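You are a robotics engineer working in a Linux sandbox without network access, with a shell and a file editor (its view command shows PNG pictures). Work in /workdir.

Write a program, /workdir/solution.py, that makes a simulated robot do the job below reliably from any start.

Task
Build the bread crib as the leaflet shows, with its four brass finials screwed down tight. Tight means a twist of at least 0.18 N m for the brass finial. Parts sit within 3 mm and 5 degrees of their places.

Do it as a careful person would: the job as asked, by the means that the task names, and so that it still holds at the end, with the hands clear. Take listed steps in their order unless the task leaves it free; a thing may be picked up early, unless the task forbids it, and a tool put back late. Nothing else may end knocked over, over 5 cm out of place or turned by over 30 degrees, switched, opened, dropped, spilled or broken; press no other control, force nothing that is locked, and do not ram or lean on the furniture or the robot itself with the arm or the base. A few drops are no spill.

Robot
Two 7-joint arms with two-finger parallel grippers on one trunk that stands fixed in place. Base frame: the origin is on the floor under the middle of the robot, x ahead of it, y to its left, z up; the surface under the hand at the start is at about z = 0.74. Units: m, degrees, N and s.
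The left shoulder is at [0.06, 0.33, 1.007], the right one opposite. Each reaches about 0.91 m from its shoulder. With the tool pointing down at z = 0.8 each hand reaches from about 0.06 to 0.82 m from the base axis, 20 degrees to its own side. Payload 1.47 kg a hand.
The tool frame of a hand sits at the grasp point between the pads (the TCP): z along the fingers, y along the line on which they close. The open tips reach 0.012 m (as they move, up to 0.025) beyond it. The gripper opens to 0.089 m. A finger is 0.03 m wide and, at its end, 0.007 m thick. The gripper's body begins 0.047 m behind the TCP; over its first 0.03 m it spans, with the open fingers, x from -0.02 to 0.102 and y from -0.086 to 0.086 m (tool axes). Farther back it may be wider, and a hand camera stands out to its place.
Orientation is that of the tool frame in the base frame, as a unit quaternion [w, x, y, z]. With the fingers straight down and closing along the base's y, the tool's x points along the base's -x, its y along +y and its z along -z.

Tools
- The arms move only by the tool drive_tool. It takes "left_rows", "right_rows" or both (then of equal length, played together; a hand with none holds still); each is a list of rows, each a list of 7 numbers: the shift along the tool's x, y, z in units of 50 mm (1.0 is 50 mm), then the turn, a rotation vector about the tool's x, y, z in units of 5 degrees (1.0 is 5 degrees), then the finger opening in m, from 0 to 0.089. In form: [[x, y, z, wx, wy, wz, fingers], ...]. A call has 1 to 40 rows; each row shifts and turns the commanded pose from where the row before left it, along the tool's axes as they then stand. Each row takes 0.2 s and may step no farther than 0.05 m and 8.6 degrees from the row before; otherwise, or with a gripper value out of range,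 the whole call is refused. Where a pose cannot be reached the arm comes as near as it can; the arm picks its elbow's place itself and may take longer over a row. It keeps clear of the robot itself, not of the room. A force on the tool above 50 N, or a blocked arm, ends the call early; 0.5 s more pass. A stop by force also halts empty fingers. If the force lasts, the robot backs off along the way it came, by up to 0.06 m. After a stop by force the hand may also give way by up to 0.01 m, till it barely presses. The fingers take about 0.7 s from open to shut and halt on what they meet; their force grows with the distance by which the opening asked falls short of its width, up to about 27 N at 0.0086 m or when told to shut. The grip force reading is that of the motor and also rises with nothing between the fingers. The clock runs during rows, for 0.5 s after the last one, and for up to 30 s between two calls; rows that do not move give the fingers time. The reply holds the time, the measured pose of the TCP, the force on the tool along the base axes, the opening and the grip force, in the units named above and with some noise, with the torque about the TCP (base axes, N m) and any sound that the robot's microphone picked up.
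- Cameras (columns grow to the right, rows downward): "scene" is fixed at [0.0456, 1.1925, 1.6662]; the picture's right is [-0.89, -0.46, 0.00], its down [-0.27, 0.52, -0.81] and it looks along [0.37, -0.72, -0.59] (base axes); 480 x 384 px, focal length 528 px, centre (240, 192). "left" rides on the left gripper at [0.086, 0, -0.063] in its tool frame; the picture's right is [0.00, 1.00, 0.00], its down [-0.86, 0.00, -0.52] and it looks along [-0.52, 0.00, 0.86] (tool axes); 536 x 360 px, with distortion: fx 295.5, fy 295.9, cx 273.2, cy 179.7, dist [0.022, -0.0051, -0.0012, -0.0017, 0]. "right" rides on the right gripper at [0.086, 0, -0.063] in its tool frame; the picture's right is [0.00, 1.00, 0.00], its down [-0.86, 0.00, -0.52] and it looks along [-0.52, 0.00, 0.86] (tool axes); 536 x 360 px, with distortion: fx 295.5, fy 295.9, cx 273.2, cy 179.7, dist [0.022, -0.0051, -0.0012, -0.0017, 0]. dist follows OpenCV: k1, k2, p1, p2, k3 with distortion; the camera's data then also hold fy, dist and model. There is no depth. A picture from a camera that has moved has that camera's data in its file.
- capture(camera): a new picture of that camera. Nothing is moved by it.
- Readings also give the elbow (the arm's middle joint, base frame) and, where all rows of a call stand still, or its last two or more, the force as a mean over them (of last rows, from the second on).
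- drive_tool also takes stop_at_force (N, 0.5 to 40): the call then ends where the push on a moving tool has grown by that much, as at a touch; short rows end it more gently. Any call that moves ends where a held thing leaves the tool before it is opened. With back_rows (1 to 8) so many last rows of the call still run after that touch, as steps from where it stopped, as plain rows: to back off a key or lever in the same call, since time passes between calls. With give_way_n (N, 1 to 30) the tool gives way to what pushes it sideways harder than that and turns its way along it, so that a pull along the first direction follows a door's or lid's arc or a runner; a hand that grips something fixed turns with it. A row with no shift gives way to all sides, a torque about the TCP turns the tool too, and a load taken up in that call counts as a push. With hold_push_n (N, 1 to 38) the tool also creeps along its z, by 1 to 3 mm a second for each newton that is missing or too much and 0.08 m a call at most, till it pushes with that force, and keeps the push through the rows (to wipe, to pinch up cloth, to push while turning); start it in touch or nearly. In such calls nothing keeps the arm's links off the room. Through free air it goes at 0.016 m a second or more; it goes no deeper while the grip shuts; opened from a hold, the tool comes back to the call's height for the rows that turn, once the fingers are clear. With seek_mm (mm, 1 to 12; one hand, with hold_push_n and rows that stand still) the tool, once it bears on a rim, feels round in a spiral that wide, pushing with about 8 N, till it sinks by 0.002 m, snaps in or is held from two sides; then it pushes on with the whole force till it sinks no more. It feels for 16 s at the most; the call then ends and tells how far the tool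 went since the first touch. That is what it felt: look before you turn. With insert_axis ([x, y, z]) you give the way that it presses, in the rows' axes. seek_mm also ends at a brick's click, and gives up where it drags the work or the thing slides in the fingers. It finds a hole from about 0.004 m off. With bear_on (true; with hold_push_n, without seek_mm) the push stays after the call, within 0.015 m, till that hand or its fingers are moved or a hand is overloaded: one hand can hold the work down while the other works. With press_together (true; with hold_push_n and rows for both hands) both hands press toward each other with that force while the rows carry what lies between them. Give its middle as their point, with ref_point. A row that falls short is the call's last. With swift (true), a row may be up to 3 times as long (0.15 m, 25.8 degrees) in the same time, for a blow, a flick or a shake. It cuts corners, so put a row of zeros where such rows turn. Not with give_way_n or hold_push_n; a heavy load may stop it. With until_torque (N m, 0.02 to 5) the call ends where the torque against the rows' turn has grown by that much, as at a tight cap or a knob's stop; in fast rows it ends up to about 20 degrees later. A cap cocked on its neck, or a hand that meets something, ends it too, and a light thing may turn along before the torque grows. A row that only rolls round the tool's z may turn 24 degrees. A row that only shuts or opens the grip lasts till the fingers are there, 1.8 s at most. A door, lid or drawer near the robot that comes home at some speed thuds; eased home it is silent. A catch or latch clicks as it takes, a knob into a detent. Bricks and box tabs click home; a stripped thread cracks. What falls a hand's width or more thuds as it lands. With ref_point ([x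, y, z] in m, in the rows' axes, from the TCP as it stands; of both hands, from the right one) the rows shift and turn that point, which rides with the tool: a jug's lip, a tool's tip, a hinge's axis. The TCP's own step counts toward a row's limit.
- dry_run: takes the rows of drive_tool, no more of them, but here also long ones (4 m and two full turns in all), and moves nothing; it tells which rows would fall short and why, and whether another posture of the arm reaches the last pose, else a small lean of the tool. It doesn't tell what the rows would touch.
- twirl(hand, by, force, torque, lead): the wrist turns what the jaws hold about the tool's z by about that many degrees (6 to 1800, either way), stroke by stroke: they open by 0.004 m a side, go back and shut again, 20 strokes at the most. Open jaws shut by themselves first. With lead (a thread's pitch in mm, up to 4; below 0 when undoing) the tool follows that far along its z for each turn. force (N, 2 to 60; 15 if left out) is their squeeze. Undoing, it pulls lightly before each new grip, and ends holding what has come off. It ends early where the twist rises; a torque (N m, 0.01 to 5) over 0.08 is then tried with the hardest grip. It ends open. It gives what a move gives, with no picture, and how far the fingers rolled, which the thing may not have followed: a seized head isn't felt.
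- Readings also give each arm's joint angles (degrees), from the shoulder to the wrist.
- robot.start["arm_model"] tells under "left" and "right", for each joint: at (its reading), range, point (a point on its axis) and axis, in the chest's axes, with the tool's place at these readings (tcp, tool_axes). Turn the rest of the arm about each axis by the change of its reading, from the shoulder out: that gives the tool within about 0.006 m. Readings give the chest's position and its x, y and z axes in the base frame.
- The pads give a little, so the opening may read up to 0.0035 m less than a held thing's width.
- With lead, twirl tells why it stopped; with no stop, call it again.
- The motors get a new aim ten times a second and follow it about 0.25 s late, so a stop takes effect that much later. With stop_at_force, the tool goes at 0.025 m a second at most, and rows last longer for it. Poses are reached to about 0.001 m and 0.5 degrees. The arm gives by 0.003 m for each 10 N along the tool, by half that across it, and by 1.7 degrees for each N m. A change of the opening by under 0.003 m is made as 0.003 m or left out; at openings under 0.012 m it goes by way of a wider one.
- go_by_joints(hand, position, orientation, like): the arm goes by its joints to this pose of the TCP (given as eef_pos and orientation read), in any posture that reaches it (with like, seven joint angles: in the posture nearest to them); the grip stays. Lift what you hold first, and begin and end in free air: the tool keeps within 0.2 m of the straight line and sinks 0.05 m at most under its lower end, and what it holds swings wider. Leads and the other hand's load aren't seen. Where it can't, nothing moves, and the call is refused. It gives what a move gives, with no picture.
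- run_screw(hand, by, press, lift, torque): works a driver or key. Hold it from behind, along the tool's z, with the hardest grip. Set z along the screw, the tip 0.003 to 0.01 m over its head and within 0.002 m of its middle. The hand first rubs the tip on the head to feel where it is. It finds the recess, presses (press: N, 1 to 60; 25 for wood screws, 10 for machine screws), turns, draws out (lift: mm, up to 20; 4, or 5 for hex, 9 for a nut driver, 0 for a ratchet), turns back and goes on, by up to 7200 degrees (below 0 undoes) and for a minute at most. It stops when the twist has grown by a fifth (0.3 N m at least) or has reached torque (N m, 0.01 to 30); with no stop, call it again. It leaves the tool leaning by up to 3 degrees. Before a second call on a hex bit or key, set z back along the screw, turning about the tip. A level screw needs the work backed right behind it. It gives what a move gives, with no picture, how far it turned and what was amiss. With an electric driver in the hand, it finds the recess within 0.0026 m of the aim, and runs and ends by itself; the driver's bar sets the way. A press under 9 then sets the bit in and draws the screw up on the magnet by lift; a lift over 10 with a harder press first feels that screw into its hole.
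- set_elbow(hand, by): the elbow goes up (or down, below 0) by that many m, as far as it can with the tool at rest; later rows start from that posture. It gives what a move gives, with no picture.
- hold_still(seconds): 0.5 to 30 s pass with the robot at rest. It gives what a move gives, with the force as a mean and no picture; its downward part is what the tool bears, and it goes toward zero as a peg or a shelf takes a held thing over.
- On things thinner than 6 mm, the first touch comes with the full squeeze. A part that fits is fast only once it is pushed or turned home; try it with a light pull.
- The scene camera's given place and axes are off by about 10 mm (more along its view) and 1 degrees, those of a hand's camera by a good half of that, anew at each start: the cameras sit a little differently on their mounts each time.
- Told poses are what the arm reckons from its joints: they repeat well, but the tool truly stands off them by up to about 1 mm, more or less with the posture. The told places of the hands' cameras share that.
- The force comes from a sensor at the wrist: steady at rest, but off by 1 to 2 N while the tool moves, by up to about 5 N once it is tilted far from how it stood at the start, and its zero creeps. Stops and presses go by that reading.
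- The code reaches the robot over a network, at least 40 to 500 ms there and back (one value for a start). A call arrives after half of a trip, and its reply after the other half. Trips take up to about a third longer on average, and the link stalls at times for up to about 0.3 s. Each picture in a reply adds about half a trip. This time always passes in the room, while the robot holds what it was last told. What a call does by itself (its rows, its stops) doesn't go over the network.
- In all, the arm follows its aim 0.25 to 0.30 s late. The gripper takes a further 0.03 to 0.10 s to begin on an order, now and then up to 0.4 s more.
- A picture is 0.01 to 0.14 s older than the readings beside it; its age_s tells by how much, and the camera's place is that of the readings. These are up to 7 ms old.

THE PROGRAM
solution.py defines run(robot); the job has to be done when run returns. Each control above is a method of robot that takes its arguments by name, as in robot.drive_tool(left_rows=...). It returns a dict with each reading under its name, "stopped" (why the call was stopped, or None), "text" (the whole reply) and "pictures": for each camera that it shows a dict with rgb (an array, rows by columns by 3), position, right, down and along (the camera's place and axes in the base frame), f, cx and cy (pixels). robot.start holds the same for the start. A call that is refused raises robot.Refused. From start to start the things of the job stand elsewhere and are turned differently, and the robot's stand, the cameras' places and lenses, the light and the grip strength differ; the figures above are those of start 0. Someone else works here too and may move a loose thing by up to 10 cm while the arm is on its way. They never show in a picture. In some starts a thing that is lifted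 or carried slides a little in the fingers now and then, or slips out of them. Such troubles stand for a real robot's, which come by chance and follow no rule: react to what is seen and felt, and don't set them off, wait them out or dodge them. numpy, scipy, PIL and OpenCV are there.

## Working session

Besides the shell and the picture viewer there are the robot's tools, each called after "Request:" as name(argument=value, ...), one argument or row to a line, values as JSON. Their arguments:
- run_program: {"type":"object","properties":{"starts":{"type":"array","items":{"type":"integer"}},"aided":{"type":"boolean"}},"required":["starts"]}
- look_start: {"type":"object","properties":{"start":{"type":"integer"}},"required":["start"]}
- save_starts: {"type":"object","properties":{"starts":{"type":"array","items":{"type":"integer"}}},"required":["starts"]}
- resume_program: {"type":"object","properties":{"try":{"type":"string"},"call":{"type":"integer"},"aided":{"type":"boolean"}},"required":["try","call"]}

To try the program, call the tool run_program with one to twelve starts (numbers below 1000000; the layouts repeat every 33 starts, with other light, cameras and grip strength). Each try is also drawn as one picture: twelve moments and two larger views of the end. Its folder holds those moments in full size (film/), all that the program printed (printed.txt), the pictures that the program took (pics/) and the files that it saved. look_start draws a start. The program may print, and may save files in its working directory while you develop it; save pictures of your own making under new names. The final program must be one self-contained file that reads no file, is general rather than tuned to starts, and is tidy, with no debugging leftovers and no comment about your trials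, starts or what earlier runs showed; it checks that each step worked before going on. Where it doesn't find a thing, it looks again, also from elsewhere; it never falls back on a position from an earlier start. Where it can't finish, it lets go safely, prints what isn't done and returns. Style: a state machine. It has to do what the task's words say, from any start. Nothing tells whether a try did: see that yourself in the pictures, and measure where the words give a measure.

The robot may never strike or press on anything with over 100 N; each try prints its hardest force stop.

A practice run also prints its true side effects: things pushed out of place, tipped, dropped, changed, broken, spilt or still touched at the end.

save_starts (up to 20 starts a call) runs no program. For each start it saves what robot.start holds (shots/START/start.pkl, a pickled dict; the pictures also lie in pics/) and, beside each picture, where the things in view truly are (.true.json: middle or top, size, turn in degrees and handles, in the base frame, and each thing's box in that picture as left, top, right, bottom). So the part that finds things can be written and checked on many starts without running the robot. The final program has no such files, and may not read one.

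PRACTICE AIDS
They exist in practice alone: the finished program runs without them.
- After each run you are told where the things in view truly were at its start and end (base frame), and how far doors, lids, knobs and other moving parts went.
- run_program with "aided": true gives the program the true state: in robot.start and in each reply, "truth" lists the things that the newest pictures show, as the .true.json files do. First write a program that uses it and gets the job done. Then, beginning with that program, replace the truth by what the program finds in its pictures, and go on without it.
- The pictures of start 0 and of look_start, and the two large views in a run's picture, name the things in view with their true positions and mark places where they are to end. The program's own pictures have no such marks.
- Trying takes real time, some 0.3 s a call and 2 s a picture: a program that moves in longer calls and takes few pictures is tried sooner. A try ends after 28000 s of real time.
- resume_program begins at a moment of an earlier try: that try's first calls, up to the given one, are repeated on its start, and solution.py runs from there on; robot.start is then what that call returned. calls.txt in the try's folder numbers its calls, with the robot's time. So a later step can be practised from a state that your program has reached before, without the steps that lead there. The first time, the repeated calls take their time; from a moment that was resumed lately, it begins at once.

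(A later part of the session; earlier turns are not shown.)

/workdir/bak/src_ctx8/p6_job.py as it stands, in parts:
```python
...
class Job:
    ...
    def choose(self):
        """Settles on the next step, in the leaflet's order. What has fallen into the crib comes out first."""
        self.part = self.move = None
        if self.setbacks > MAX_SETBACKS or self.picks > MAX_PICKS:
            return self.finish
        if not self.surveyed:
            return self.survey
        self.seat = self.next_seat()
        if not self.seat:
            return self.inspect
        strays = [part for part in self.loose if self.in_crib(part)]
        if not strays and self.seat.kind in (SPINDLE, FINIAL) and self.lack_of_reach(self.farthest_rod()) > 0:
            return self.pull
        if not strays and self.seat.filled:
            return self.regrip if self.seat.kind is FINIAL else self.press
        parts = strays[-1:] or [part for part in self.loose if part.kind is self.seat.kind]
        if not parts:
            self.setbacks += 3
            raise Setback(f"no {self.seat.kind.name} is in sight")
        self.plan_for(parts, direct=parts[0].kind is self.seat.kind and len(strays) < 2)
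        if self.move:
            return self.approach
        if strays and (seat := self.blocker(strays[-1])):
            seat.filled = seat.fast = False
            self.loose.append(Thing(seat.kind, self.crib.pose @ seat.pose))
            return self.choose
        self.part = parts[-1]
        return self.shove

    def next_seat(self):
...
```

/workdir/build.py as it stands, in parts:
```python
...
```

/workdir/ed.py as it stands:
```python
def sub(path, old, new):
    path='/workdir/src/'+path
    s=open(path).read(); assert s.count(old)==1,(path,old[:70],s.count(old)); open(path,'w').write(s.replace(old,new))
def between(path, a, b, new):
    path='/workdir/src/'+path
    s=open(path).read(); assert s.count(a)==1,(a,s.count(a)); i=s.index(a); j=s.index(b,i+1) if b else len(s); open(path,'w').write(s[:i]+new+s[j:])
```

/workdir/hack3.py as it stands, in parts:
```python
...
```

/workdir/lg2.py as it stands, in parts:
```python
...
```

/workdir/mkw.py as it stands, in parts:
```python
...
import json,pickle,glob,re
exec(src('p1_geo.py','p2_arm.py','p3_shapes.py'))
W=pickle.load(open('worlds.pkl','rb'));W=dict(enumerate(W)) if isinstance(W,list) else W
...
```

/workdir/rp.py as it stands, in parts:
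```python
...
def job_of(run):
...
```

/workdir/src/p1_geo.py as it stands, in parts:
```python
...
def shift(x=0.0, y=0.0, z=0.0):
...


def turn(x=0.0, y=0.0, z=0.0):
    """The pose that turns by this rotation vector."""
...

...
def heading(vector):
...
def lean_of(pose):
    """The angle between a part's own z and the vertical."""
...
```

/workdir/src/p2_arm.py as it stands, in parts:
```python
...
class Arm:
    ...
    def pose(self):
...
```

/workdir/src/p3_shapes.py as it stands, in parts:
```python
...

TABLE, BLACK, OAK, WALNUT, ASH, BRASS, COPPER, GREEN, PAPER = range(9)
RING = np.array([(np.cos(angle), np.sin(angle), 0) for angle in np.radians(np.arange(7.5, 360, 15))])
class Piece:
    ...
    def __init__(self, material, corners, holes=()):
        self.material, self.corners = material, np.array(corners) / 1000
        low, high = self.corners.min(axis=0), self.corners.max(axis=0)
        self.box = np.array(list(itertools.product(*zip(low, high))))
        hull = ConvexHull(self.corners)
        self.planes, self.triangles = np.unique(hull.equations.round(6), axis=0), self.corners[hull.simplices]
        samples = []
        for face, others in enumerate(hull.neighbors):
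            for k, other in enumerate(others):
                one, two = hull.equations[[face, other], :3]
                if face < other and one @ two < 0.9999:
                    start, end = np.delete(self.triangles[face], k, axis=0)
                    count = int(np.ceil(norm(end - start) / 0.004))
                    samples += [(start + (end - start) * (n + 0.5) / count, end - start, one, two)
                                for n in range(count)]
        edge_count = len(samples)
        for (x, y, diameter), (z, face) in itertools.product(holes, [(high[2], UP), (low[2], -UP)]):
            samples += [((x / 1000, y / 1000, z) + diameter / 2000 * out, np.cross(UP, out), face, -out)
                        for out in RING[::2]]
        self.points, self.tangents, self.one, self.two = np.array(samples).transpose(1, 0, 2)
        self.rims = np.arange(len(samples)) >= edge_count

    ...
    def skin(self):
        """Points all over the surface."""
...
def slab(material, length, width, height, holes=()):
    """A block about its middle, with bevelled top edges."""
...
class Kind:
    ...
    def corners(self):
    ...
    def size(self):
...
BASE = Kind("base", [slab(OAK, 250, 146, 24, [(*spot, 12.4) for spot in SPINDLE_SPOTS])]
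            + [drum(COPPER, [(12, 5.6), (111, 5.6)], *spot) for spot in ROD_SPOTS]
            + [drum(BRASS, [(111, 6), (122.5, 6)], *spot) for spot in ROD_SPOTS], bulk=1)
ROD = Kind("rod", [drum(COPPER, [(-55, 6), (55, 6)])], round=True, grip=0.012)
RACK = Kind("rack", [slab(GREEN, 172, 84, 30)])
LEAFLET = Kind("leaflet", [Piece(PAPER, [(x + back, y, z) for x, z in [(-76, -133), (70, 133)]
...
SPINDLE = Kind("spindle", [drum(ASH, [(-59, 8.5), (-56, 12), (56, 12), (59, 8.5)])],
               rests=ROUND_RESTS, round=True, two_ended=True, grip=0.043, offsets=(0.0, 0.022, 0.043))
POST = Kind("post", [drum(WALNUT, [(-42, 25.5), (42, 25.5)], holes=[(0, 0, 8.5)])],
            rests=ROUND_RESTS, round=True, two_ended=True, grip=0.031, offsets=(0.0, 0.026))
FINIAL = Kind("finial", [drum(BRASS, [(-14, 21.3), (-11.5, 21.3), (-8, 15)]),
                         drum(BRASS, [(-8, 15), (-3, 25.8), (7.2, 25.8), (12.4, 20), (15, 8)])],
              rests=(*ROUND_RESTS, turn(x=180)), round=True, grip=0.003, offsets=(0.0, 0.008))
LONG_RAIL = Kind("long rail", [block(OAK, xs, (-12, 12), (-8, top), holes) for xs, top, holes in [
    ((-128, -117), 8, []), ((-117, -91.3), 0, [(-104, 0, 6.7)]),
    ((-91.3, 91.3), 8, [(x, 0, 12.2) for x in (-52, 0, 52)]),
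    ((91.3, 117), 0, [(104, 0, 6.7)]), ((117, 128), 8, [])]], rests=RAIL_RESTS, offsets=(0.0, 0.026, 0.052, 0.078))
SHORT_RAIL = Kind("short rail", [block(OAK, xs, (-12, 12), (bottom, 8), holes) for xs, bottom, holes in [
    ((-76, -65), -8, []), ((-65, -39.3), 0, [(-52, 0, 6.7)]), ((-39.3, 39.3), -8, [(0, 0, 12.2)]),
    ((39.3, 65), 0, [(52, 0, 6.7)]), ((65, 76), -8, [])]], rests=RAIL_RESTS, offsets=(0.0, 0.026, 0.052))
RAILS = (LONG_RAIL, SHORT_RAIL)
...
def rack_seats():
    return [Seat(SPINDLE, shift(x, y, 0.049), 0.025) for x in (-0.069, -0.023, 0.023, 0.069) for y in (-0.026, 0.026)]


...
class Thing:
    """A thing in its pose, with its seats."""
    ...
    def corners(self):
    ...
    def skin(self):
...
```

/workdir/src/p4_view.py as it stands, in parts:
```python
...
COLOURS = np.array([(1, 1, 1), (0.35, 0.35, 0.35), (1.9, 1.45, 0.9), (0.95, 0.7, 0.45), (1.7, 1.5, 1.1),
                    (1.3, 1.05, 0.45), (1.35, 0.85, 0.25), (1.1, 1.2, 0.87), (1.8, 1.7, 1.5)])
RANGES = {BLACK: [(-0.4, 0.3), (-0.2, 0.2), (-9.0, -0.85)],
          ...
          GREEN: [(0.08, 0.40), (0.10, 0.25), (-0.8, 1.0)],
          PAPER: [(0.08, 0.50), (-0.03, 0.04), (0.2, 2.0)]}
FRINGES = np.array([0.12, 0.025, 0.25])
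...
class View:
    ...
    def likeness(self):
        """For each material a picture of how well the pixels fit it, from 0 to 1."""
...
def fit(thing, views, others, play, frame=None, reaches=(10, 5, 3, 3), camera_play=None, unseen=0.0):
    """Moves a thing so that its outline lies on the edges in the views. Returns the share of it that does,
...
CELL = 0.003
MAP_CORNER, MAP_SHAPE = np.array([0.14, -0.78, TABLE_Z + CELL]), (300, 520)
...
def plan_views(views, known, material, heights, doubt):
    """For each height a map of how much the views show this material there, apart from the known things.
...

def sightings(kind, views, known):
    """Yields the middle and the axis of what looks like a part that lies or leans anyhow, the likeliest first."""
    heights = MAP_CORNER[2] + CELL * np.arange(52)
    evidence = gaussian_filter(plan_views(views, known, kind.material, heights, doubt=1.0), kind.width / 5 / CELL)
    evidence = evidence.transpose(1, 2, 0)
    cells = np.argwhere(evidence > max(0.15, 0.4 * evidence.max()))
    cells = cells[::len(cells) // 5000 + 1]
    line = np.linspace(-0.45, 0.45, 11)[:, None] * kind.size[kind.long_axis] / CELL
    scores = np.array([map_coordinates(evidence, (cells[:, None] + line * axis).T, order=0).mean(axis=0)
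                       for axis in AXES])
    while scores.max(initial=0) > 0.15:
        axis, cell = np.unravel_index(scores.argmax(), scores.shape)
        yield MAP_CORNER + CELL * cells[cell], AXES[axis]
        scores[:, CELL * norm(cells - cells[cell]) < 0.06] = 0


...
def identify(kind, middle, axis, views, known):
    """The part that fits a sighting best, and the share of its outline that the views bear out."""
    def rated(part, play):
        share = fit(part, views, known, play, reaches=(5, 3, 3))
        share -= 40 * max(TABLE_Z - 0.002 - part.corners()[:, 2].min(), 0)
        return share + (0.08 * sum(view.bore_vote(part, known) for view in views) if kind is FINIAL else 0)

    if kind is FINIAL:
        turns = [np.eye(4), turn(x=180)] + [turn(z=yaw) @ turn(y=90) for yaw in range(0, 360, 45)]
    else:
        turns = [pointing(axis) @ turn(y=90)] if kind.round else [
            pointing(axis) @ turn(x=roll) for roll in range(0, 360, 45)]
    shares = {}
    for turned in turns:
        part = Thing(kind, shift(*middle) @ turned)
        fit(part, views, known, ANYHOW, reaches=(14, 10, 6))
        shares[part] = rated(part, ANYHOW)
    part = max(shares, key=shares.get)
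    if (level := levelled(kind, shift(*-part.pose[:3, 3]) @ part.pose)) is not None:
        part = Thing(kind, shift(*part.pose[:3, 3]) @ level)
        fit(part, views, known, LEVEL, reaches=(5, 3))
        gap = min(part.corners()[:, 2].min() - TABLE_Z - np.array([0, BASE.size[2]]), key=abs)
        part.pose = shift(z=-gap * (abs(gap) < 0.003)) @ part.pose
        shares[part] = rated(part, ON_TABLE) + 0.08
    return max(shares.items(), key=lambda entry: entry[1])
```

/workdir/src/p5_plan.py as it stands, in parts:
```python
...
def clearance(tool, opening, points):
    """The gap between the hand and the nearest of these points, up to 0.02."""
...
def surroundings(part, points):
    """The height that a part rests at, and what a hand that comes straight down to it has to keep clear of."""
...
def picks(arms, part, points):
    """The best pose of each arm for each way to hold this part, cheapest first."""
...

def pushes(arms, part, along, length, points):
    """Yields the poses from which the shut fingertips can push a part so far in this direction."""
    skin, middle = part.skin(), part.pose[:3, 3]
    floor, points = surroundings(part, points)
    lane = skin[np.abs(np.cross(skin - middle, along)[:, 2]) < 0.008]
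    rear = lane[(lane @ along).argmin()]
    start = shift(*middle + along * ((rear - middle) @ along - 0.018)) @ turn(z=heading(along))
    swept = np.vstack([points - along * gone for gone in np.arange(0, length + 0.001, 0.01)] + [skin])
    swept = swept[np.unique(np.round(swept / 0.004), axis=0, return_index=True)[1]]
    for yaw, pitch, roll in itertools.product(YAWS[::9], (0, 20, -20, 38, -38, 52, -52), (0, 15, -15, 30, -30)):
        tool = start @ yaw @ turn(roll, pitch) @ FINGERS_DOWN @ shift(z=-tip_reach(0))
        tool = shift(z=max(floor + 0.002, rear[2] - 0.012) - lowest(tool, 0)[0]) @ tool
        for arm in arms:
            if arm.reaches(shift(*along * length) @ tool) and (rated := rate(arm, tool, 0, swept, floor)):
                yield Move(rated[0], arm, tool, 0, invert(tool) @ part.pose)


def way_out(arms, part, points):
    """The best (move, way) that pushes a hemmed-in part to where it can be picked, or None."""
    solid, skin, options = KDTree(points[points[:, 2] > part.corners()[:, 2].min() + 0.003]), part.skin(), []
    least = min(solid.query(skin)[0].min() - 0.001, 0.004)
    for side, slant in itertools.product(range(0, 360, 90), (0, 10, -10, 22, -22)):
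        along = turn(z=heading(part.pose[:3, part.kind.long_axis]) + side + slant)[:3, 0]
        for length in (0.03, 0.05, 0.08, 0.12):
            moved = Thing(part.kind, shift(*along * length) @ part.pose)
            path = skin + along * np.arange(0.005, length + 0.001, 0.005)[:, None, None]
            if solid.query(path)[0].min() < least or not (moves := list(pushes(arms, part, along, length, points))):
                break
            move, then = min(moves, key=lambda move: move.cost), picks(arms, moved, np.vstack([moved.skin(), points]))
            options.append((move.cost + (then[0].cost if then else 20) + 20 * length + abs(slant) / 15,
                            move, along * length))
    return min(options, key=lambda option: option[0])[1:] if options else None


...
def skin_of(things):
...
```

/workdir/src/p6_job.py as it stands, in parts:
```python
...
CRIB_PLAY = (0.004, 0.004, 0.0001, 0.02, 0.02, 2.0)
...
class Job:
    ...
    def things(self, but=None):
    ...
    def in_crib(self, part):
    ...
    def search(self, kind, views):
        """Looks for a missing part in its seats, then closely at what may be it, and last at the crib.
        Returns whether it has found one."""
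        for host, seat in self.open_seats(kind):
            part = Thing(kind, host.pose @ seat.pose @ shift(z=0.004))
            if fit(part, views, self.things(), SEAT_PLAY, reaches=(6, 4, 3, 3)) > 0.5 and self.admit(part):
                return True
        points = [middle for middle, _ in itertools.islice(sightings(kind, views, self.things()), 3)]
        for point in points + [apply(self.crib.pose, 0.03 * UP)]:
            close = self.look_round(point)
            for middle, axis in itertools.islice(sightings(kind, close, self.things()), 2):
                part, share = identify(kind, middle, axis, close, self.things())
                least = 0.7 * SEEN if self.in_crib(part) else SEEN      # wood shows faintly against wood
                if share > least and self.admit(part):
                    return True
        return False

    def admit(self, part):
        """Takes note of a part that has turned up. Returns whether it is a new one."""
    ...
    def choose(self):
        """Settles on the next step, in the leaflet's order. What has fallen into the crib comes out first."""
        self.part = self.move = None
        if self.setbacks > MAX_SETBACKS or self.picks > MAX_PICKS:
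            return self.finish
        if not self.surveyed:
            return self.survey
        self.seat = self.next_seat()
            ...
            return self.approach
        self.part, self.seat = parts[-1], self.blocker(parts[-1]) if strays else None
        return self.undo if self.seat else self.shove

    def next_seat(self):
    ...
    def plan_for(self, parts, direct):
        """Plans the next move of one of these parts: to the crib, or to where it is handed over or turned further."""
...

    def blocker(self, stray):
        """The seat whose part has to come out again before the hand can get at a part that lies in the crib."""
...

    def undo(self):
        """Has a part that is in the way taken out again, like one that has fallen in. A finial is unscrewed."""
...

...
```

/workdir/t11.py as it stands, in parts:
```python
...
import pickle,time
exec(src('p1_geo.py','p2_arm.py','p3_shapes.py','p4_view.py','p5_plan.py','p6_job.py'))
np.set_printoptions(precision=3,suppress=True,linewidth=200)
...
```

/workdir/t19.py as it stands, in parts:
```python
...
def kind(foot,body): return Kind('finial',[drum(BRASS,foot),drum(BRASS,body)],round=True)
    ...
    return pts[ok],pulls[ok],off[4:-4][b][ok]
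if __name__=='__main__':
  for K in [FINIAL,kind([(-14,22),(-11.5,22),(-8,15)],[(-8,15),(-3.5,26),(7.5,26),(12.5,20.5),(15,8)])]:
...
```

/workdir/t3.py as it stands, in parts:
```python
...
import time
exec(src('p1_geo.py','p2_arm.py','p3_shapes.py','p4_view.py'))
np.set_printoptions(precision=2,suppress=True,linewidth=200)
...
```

```bash
cd /workdir && cat > e.py <<'EOF'
from ed import *
sub('p3_shapes.py','slab(GREEN, 172, 84, 30)','slab(GREEN, 172, 84, 26)')
sub('p3_shapes.py','shift(x, y, 0.049), 0.025)','shift(x, y, 0.051), 0.021)')
sub('p4_view.py','np.array([0, BASE.size[2]])','np.array([0, BASE.size[2], RACK.size[2]])')
between('p5_plan.py','def pushes(','def pushes(' and '    """Yields the poses from which','''def in_the_way(arms, part, fixed, movable):
    """Those of the movable things that would have to go for the hand to take a part."""
    points = {thing: surroundings(part, thing.skin())[1] for thing in movable}
    blocking = {move: [thing for thing in movable if clearance(move.tool, move.opening, points[thing]) < 0.003]
                for move in picks(arms, part, skin_of({*fixed, part}))}
    return blocking[min(blocking, key=lambda move: move.cost + 3 * len(blocking[move]))] if blocking else []


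def pushes(arms, part, along, length, points):
''')
sub('p5_plan.py','''    solid, skin, options = KDTree(points[points[:, 2] > part.corners()[:, 2].min() + 0.003]), part.skin(), []
    least = min(solid.query(skin)[0].min() - 0.001, 0.004)
''','''    def contact(way):
        return np.sum(solid.query(part.skin() + way)[0] < 0.004)

    solid, options = KDTree(points[points[:, 2] > part.corners()[:, 2].min() + 0.003]), []
''')
sub('p5_plan.py','''            path = skin + along * np.arange(0.005, length + 0.001, 0.005)[:, None, None]
            if solid.query(path)[0].min() < least or not (moves := list(pushes(arms, part, along, length, points))):
''','''            jams = any(contact(along * gone) > 1.5 * contact(0) for gone in np.arange(0.005, length + 0.001, 0.005))
            if jams or not (moves := list(pushes(arms, part, along, length, points))):
''')
sub('p6_job.py','''        self.part, self.seat = parts[-1], self.blocker(parts[-1]) if strays else None
        return self.undo if self.seat else self.shove
''','''        self.part = parts[-1]
        return self.make_room
''')
between('p6_job.py','    def blocker(self, stray):','    def undo(self):','''    def make_room(self):
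        """Frees a part that the hand cannot get at: what is in the way is put by, or else the part is pushed clear."""
        part, neighbours = self.part, [other for other in self.loose if other is not self.part]
        for other in in_the_way(self.arms, part, [self.crib, *self.fixtures.values()], neighbours):
            self.plan_for([other], direct=False)
            if self.move:
                return self.approach
        self.part = part
        if not self.in_crib(part) or picks(self.arms, part, skin_of(self.things())):
            return self.shove
        seats = {Thing(seat.kind, self.crib.pose @ seat.pose): seat for seat in self.seats if seat.filled}
        others = in_the_way(self.arms, part, [Thing(BASE, self.crib.pose), *self.things(but=self.crib)], seats)
        if not others:
            return self.shove
        topmost = list(seats)[-1]
        self.seat = seats[others[-1] if topmost.kind in (SPINDLE, POST) else topmost]
        return self.undo

''')
EOF
python e.py && python lg2.py 032_start84 032_start92 032_start78 | cut -c1-900
```

```text
== 032_start84
73 DROP spindle 24 33 [621.9 73.8 1023.5] |112 id spindle 1.02 [621 73 823.1] lean 0 yaw 109 
133 DROP spindle 10 28 [621.2 247 1026.7] |172 id spindle 0.92 [638.8 306.7 770.1] lean 90 yaw -104 |184 id spindle 0.87 [669.3 307 804.3] lean 6 yaw 44 
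249 !! shove ('there is no way to bring a spindle to its place') |286 id spindle 1.02 [642.6 305.8 770.1] lean 90 yaw -104 
286 !! shove ('there is no way to bring a spindle to its place') |324 id spindle 1.04 [642.4 305.3 770.1] lean 90 yaw -104 
324 !! shove ('there is no way to bring a spindle to its place') |363 id spindle 1.04 [642.4 305.5 770.1] lean 90 yaw -104 
363 !! shove ('there is no way to bring a spindle to its place') |402 id spindle 1.02 [642.4 305.5 770.1] lean 90 yaw -104 
402 !! shove ('there is no way to bring a spindle to its place') |440 id spindle 1.02 [642.2 305.4 770.1] lean 90 yaw -104 
440 !! shove ('there is no way to bring a spindle to its place') |478 id spindle 1.02 [642.5 305.8 770.1] lean 90 yaw -104 
478 !! shove ('there is no way to bring a spindle to its place') |517 id spindle 1.04 [642.5 305.5 770.1] lean 90 yaw -104 
517 !! shove ('there is no way to bring a spindle to its place') |556 id spindle 1.00 [642.5 305.6 770.1] lean 90 yaw -104 
556 !! shove ('there is no way to bring a spindle to its place')
== 032_start92
86 DROP spindle 13 17 [634.3 101.8 1025.6] |125 id spindle 0.94 [637 102.4 823] lean 0 yaw 39 
172 DROP spindle 10 26 [610.8 197.7 1024.3] |211 id spindle 0.75 [622 136.7 765.3] lean 70 yaw -83 
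211 !! shove ('there is no way to bring a spindle to its place') |250 id spindle 0.75 [622 136.6 765.3] lean 70 yaw -83 
250 !! shove ('there is no way to bring a spindle to its place') |288 id spindle 0.77 [622.2 136.5 765.2] lean 69 yaw -83 |295 spare spind |304 pick spind 15.9 
310 !! carry ('there is no place for the spindle as it is held') |312 spare spind |355 id spindle 1.05 [404.4 219.7 746.1] lean 90 yaw 143 
388 DROP spindle 14 17 [650.8 81.1 1024] |428 id spindle 0.84 [753.5 102.2 746] lean 90 yaw 86 |428 pick spind 3.6 
444 !! shove ('there is no way to bring a spindle to its place') |484 id spindle 0.85 [753.6 102.1 746] lean 90 yaw 86 
484 !! shove ('there is no way to bring a spindle to its place') |525 id spindle 0.85 [753.6 102.1 746] lean 90 yaw 86 
525 !! shove ('there is no way to bring a spindle to its place') |565 id spindle 0.85 [753.6 102.1 746] lean 90 yaw 86 |607 id spindle 0.92 [754.8 128.6 746] lean 90 yaw -94 |649 id long rail 0.89 [788.6 168.9 748.2] lean 0 yaw 90 |660 id spindle 0.87 [770.7 114 746] lean 90 yaw 90 |703 id long rail 0.85 [799.4 168.9 748.2] lean 0 yaw 92 |714 id spindle 0.78 [784.3 110.7 746] lean 90 yaw -88 |757 id long rail 0.82 [810.5 169.2 748.1] lean 0 yaw 92 |768 id spindle 0.81 [794.8 109.6 746] lean 90 yaw -88
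== 032_start78
239 DROP long rail 19 24 [519.3 -28.6 944.7] |278 id long rail -0.15 [571.3 -66.5 852.2] lean 87 yaw 156 |278 id long rail -1.96 [601.1 -77.2 788.1] lean 65 yaw 155 |288 id long rail -0.40 [605.3 -80 787.8] lean 59 yaw 150 |288 id long rail 0.12 [577.8 -71.7 854.7] lean 83 yaw 157 |301 id long rail -1.19 [589.9 -76 823.6] lean 66 yaw 164 |301 id long rail -2.55 [640.3 -98 761.6] lean 138 yaw 155 |314 id long rail -0.08 [563.8 -66 820.5] lean 141 yaw 159 |314 id long rail -1.89 [604.7 -73 770.8] lean 66 yaw 157 
314 !! choose ('no long rail is in sight') |355 id long rail -0.94 [585.6 -72.2 832.6] lean 114 yaw 161 |355 id long rail -1.94 [621.9 -90 781.1] lean 43 yaw 155 |366 id long rail -0.19 [575.9 -67.7 851.6] lean 115 yaw 159 |366 id long rail -2.43 [608.8 -82.6 786.1] lean 84 yaw 160 |378 id long rail -0.54 [582.7 -68.1 803] lean 82 yaw 157 |378 id long rail 0.17 [544.4 -52.4 838.7] lean 75 yaw 161 
378 !! choose ('no long rail is in sight') |417 id long rail -0.05 [571.8 -66.7 850.7] lean 75 yaw 162 |417 id long rail -1.47 [609.7 -84.6 797.2] lean 81 yaw 154 |428 id long rail -0.15 [575.1 -66.5 852.4] lean 113 yaw 161 |428 id long rail -2.63 [598 -75.2 787.4] lean 91 yaw 168 |440 id long rail -1.19 [607 -80.7 797.2] lean 42 yaw 147 |440 id long rail -0.10 [579.4 -61.3 854.1] lean 66 yaw 149 |452 id long rail -0.74 [580.7 -66.7 800.9] lean 83 yaw 158 |452 id long rail 0.12 [536.7 -50.2 846.4] lean 74 yaw 162 
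452 !! choose ('no long rail is in sight') |489 id long rail -0.78 [592.2 -76.1 817.8] lean 81 yaw 154 |489 id long rail -0.42 [626.2 -91.5 773.4] lean 18 yaw 149 |500 id long rail -1.57 [590.8 -75.1 815.2] lean 66 yaw 166 |500 id long rail -2.06 [635.9 -95.9 764.8] lean 61 yaw 152 |513 id long rail -0.70 [593.2 -75.2 812.3] lean 44 yaw 153 |513 id long rail -0.99 [631.7 -94.9 770.1] lean 23 yaw 149 |527 id long rail -0.12 [564.5 -66.6 820.7] lean 140 yaw 159 |527 id long rail -1.20 [611.4 -79.2 775.4] lean 94 yaw 154 
527 !! choose ('no long rail is in sight') |566 id long rail -0.29 [574.8 -63.8 848.1] lean 66 yaw 159 |566 id long rail -2.15 [602.3 -78.5 789] lean 66 yaw 158 |577 id long rail -0.07 [578.7 -73.3 851.7] lean 91 yaw 159 |577 id long rail -2.34 [612.4 -85.3 787.6] lean 85 yaw 159 |589 id long rail -0.47 [580.6 -67.1 801.9] lean 84 yaw 157 |589 id long rail -1.27 [638.7 -92.1 760.6] lean 85 yaw 152 
589 !! choose ('no long rail is in sight')
```

```bash
cd /workdir && cat > e.py <<'EOF'
from ed import *
sub('p3_shapes.py','GREEN, PAPER = range(9)','GREEN, PAPER, HOLE = range(10)')
sub('p3_shapes.py','''        self.material, self.corners = material, np.array(corners) / 1000
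''','''        self.material, self.corners, self.holes = material, np.array(corners) / 1000, holes
''')
sub('p4_view.py','(1.1, 1.2, 0.87), (1.8, 1.7, 1.5)])','(1.1, 1.2, 0.87), (1.8, 1.7, 1.5), (0.3, 0.15, 0.06)])')
sub('p4_view.py','''          PAPER: [(0.08, 0.50), (-0.03, 0.04), (0.2, 2.0)]}''','''          PAPER: [(0.08, 0.50), (-0.03, 0.04), (0.2, 2.0)],
          HOLE: [(0.95, 1.80), (-0.3, 0.05), (-9.0, -1.2)]}''')
between('p4_view.py','def sightings(kind, views, known):','    scores = np.array([map_coordinates','''def sightings(kind, views, known, by_holes=False):
    """Yields the middle and the axis of what looks like a part that lies or leans anyhow, the likeliest first.

    It goes by the part's colour, or by its row of dark holes, which also shows against wood of the same kind.
    """
    material, blur, line = kind.material, kind.width / 5, np.linspace(-0.45, 0.45, 11) * kind.size[kind.long_axis]
    if by_holes:
        material, line = HOLE, np.array([x / 1000 for piece in kind.pieces for x, _, _ in piece.holes])
    heights = MAP_CORNER[2] + CELL * np.arange(52)
    evidence = gaussian_filter(plan_views(views, known, material, heights, doubt=1.0), blur / CELL).transpose(1, 2, 0)
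    cells = np.argwhere(evidence > max(0.15, 0.4 * evidence.max()))
    cells, line = cells[::len(cells) // 5000 + 1], line[:, None] / CELL
''')
EOF
python e.py && cat > t26.py <<'EOF'
from rp import *
import time
job,rec,view,caps=job_of('032_start78')
for s in job.seats[:12]+[job.seats[13]]: s.filled=True
job.loose=[p for p in job.loose if p.kind in (SHORT_RAIL,FINIAL)]
for last in (278,288,301,314,378,452):
    vs=[view(i) for i in caps if i<=last][-5:] if 0 else [view(i) for i in [c for c in caps if c<=last][-5:]]
    print(last,fit(job.crib,vs,[],CRIB_PLAY))
    t=time.time()
    for m,a in itertools.islice(sightings(LONG_RAIL,vs,job.things(),True),2):
        p,sh=identify(LONG_RAIL,m,a,vs,job.things())
        print('  ',m*1000,heading(a),a[2],'->',p.pose[:3,3]*1000,lean_of(p.pose),heading(p.pose[:3,0]),sh,time.time()-t)
EOF
python t26.py
```

```text
278 0.7507829180071097
288 0.754253167345155
   [575. -57. 779.] -33.20980914185713 0.10452846326765347 -> [576.2 -58.9 774. ] 179.96619427444514 -33.951068610057355 0.4694430464400132 2.895597457885742
301 0.737040499454098
314 0.7399395150253762
378 0.7328467045303741
452 0.7527022804997989
```

```bash
cd /workdir && cat > t27.py <<'EOF'
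from rp import *
import time
job,rec,view,caps=job_of('032_start78')
for s in job.seats[:12]+[job.seats[13]]: s.filled=True
job.loose=[p for p in job.loose if p.kind in (SHORT_RAIL,FINIAL)]
vs=[view(i) for i in [c for c in caps if c<=314][-5:]]
fit(job.crib,vs,[],CRIB_PLAY)
ims=[]
for v in vs:
    im=np.clip(v.rgb[:,:,::-1],0,255).astype(np.uint8).copy()
    l=v.likeness[HOLE].astype(np.float32)
    im[l>0.5]=(0,0,255); im[(v.likeness[BLACK]>0.5)]=(255,0,0)
    ims.append(im)
ev=plan_views(vs,job.things(),HOLE,[0.780],1.0)[0]
c=((np.array([.532,-.029])-MAP_CORNER[:2])/CELL).astype(int)
e=cv2.resize(ev[c[0]-45:c[0]+45,c[1]-67:c[1]+67],(536,360),interpolation=cv2.INTER_NEAREST)
print(ev.max())
ims.append(cv2.cvtColor((e*255).astype(np.uint8),cv2.COLOR_GRAY2BGR))
cv2.imwrite('view/a.png',np.vstack([np.hstack(ims[:3]),np.hstack(ims[3:])]))
EOF
python t27.py
```

```text
0.8333333
```

View /workdir/view/a.png

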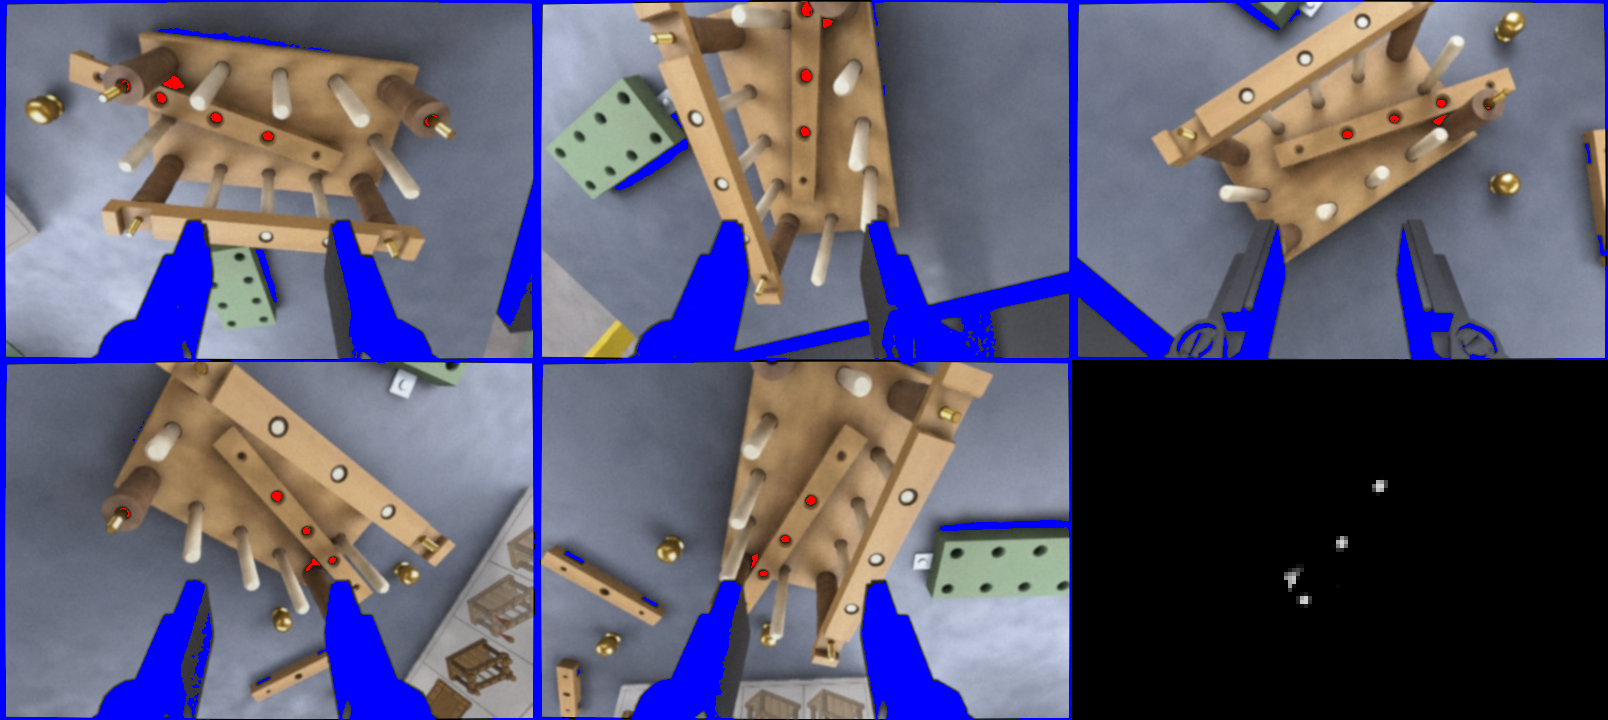

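```bash
cd /workdir && cat > e.py <<'EOF'
from ed import *
sub('p4_view.py','HOLE: [(0.95, 1.80), (-0.3, 0.05), (-9.0, -1.2)]','HOLE: [(0.95, 1.80), (-0.3, 0.05), (-9.0, -0.8)]')
sub('p4_view.py','material, line = HOLE, np.array(','material, blur, line = HOLE, 0.002, np.array(')
EOF
python e.py && python t26.py && python t27.py
```

```text
278 0.7507829180071097
   [533. -30. 779.] 145.0 0.0 -> [532.2 -29.7 772.2] 179.8493549785845 146.46443619798438 0.9246822662554027 3.0774147510528564
   [485.   3. 764.] -33.20980914185713 0.10452846326765347 -> [489.6   0.4 767.6] 9.585869838818914 -33.61930047054533 0.48457931626838474 4.737714052200317
288 0.754253167345155
   [575. -57. 782.] -33.20980914185713 0.10452846326765347 -> [576.3 -59.  774. ] 179.96793197212168 -33.935684131959256 0.4598720377085837 2.814274549484253
   [491.   0. 776.] 145.0 0.0 -> [488.6  -1.  768.5] 0.06265295172714126 146.89306547219482 0.5046285772449176 4.341943264007568
301 0.737040499454098
   [491.   0. 779.] 145.0 0.0 -> [492.3   3.1 771.8] 148.80057573035597 144.20819496774945 0.3876324105844056 2.239967107772827
   [575. -57. 785.] -33.20980914185713 0.10452846326765347 -> [576.5 -59.2 774. ] 179.9511112317931 -33.84848772720281 0.37245870063372005 3.7810873985290527
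314 0.7399395150253762
   [533. -30. 776.] 145.0 0.0 -> [531.6 -29.7 772.3] 179.71906677995074 146.52806066230983 0.8967547607444666 3.85249400138855
   [554. -72. 827.] -120.83069416235934 0.9945218953682732 -> [560.6 -66.5 828.9] 95.93067766227698 -149.51514516377028 -1.2483731113716305 6.094560861587524
378 0.7328467045303741
   [533. -30. 776.] 145.0 0.0 -> [531.5 -29.6 772.3] 179.73100960723733 146.53500941409314 0.9005508879610464 3.6233396530151367
   [554. -72. 824.] -120.83069416235934 0.9945218953682732 -> [556.4 -63.8 827.3] 85.18775166841951 -139.46704005151003 -1.3885522590345443 5.909434080123901
452 0.7527022804997989
   [533. -30. 776.] 145.0 0.0 -> [531.9 -29.8 772.3] 179.7542309388967 146.59969985469132 0.9063737360541065 4.006956100463867
   [554. -72. 827.] -120.83069416235934 0.9945218953682732 -> [561.  -66.4 828.2] 84.2599662317795 -149.96469034647558 -1.3024265818731808 6.2286696434021
0.8333333
```

View /workdir/view/a.png

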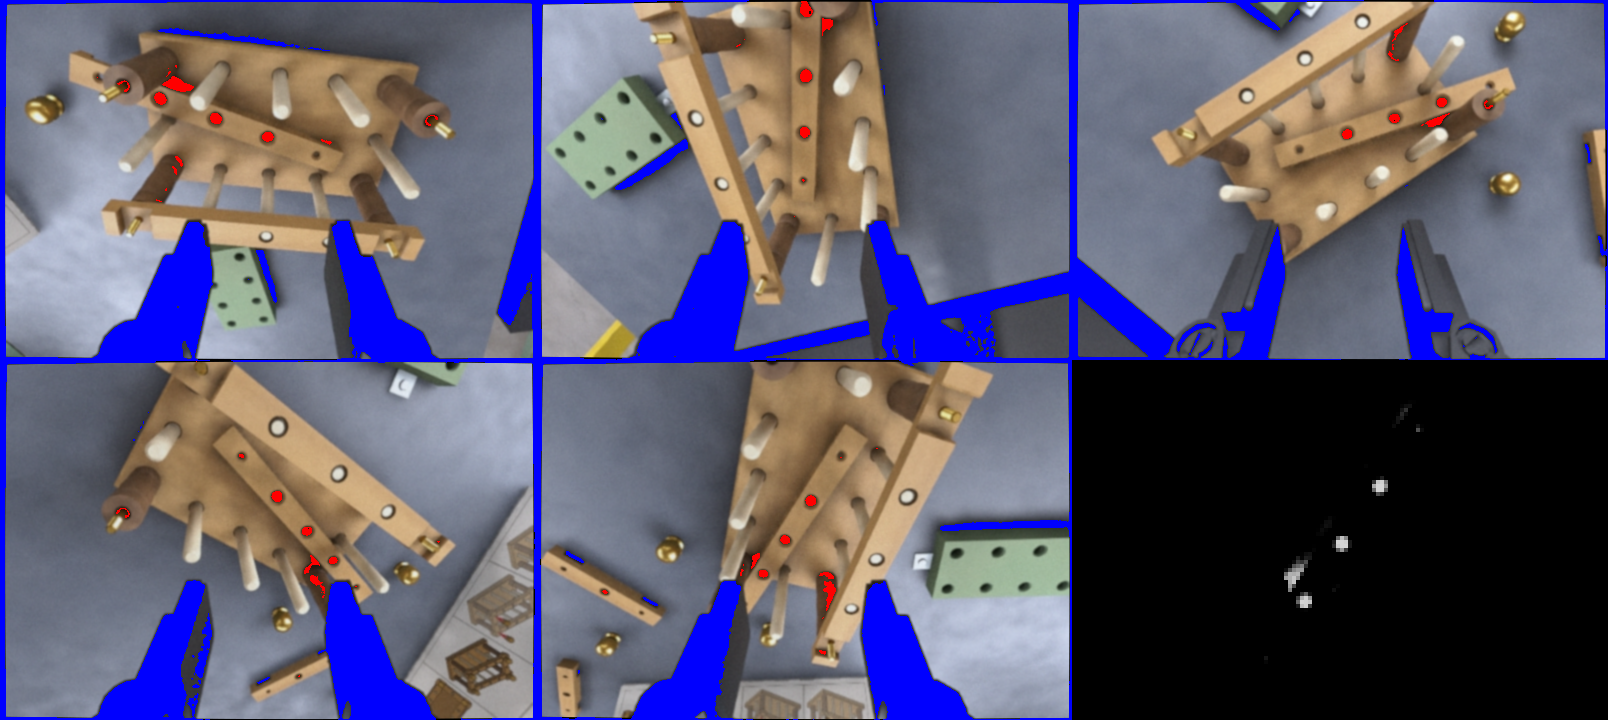

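```bash
cd /workdir && cat > e.py <<'EOF'
from ed import *
sub('p4_view.py','''        material, blur, line = HOLE, 0.002, np.array([x / 1000 for piece in kind.pieces for x, _, _ in piece.holes])
''','''        places, _, diameters = np.array([hole for piece in kind.pieces for hole in piece.holes]).T
        material, blur, line = HOLE, 0.002, np.repeat(places / 1000, (diameters / 4).astype(int))
''')
sub('p6_job.py','''            for middle, axis in itertools.islice(sightings(kind, close, self.things()), 2):
                part, share = identify(kind, middle, axis, close, self.things())
                least =''','''            shares = dict(identify(kind, *sighting, close, self.things()) for by_holes in {False, kind in RAILS}
                          for sighting in itertools.islice(sightings(kind, close, self.things(), by_holes), 2))
            for part in sorted(shares, key=shares.get, reverse=True):
                least =''')
sub('p6_job.py','if share > least and self.admit(part):','if shares[part] > least and self.admit(part):')
EOF
python e.py && python t26.py && cat > t28.py <<'EOF'
from rp import *
import time
def story(job,n=3):
    t=time.time();job.surveyed=True;job.picks=1;st=job.choose
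    for _ in range(12):
        st=st();print('   ',st.__name__,job.part and job.part.kind.name,job.part and job.part.pose[:3,3]*1000,job.seat and (job.seat.kind.name,job.seats.index(job.seat)),job.move and (job.move.arm.side,round(job.move.cost,1)),round(time.time()-t))
        if st.__name__=='shove':
            f=way_out(job.arms,job.part,skin_of(job.things(but=job.part)));print('    way',f and (f[0].cost,f[1]*1000),round(time.time()-t))
        if st.__name__ in('approach','shove','pull'): break
def lying(kind,p,yaw,lean=90): return Thing(kind,shift(*np.array(p)/1000)@turn(z=yaw)@turn(y=lean))
if __name__=='__main__':
    job,rec,view,caps=job_of('032_start78')
    for s in job.seats[:12]+[job.seats[13]]: s.filled=s.fast=True
    job.loose=[p for p in job.loose if p.kind in (SHORT_RAIL,FINIAL)]+[Thing(LONG_RAIL,shift(.532,-.0297,.772)@turn(z=146.5)@turn(x=180))]
    story(job)
    job,rec,view,caps=job_of('032_start84')
    for s in job.seats[:7]: s.filled=True
    job.loose=[p for p in job.loose if p.kind is not SPINDLE]
    vs=[view(i) for i in [c for c in caps if c<=286][-5:]]
    p,sh=identify(SPINDLE,*next(sightings(SPINDLE,vs,job.things())),vs,job.things());print(p.pose[:3,3]*1000,sh)
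    job.loose.append(p);story(job)
    job,rec,view,caps=job_of('032_start92')
    for s in job.seats[:7]: s.filled=True
    job.loose=[p for p in job.loose if p.kind is not SPINDLE]+[lying(SPINDLE,(753.6,102.1,746),86)]
    story(job)
    f=way_out(job.arms,job.loose[-1],skin_of(job.things(but=job.loose[-1])));print('    way',f and (f[0].cost,f[1]*1000))
EOF
python t28.py
```

```text
278 0.7507829180071097
   [533. -30. 779.] 145.0 0.0 -> [532.2 -29.7 772.2] 179.8493549785845 146.46443619798438 0.9246822662554027 4.6397621631622314
   [485.   3. 764.] 150.0 0.0 -> [489.6   0.4 767.6] 9.48152184630257 146.37018405893647 0.5040481214217087 6.976629257202148
288 0.754253167345155
   [533. -30. 776.] 145.0 0.0 -> [532.3 -29.7 772.1] 179.8675942474897 146.40202781170888 1.0110091538461619 4.596520662307739
   [485.   3. 761.] 150.0 0.0 -> [487.7  -2.8 768.3] 15.421840428486922 146.6076542860613 0.49477721405502856 6.758043527603149
301 0.737040499454098
   [533. -30. 779.] 150.0 0.0 -> [532.2 -29.6 772.3] 179.76589112946186 146.34199596511797 0.8822394474086025 5.035526752471924
   [485.   3. 764.] 150.0 0.0 -> [490.4   1.8 767.7] 21.346562206470633 146.07050201879002 0.43179000683733765 7.121580600738525
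314 0.7399395150253762
   [533. -30. 776.] 145.0 0.0 -> [531.6 -29.7 772.3] 179.71906677995074 146.52806066230983 0.8967547607444666 3.978487491607666
   [554. -72. 827.] -120.83069416235934 0.9945218953682732 -> [560.6 -66.5 828.9] 95.93067766227698 -149.51514516377028 -1.2483731113716305 6.173818826675415
378 0.7328467045303741
   [533. -30. 776.] 145.0 0.0 -> [531.5 -29.6 772.3] 179.73100960723733 146.53500941409314 0.9005508879610464 3.6675992012023926
   [554. -72. 824.] -120.83069416235934 0.9945218953682732 -> [556.4 -63.8 827.3] 85.18775166841951 -139.46704005151003 -1.3885522590345443 5.739364385604858
452 0.7527022804997989
   [533. -30. 776.] 145.0 0.0 -> [531.9 -29.8 772.3] 179.7542309388967 146.59969985469132 0.9063737360541065 4.443881273269653
   [554. -72. 827.] -120.83069416235934 0.9945218953682732 -> [561.  -66.4 828.2] 84.2599662317795 -149.96469034647558 -1.3024265818731808 6.619340896606445
    make_room long rail [532.  -29.7 772. ] ('long rail', 12) None 8
    undo long rail [532.  -29.7 772. ] ('long rail', 13) None 17
    choose long rail [532.  -29.7 772. ] ('long rail', 13) None 17
    approach long rail [498.1  46.9 855.9] ('long rail', 12) ('left', np.float64(0.5)) 34
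[642.2 305.8 772. ] 1.0384956077154601
    approach spindle [642.2 305.8 772. ] ('spindle', 7) ('left', np.float64(3.6)) 21
    make_room spindle [753.6 102.1 746. ] ('spindle', 7) None 1
    approach long rail [774.9 170.4 748.2] ('spindle', 7) ('left', np.float64(3.1)) 19
    way None
```

```bash
cd /workdir && python build.py noscrew hack3.py && awk 'length>120' src/p*.py
```

```text
['align', 'approach', 'begin', 'carry', 'choose', 'engage', 'finish', 'grasp', 'insert', 'inspect', 'make_room', 'press', 'pull', 'recover', 'regrip', 'release', 'retry', 'screw', 'shove', 'survey', 'tighten', 'undo', 'unscrew']
```

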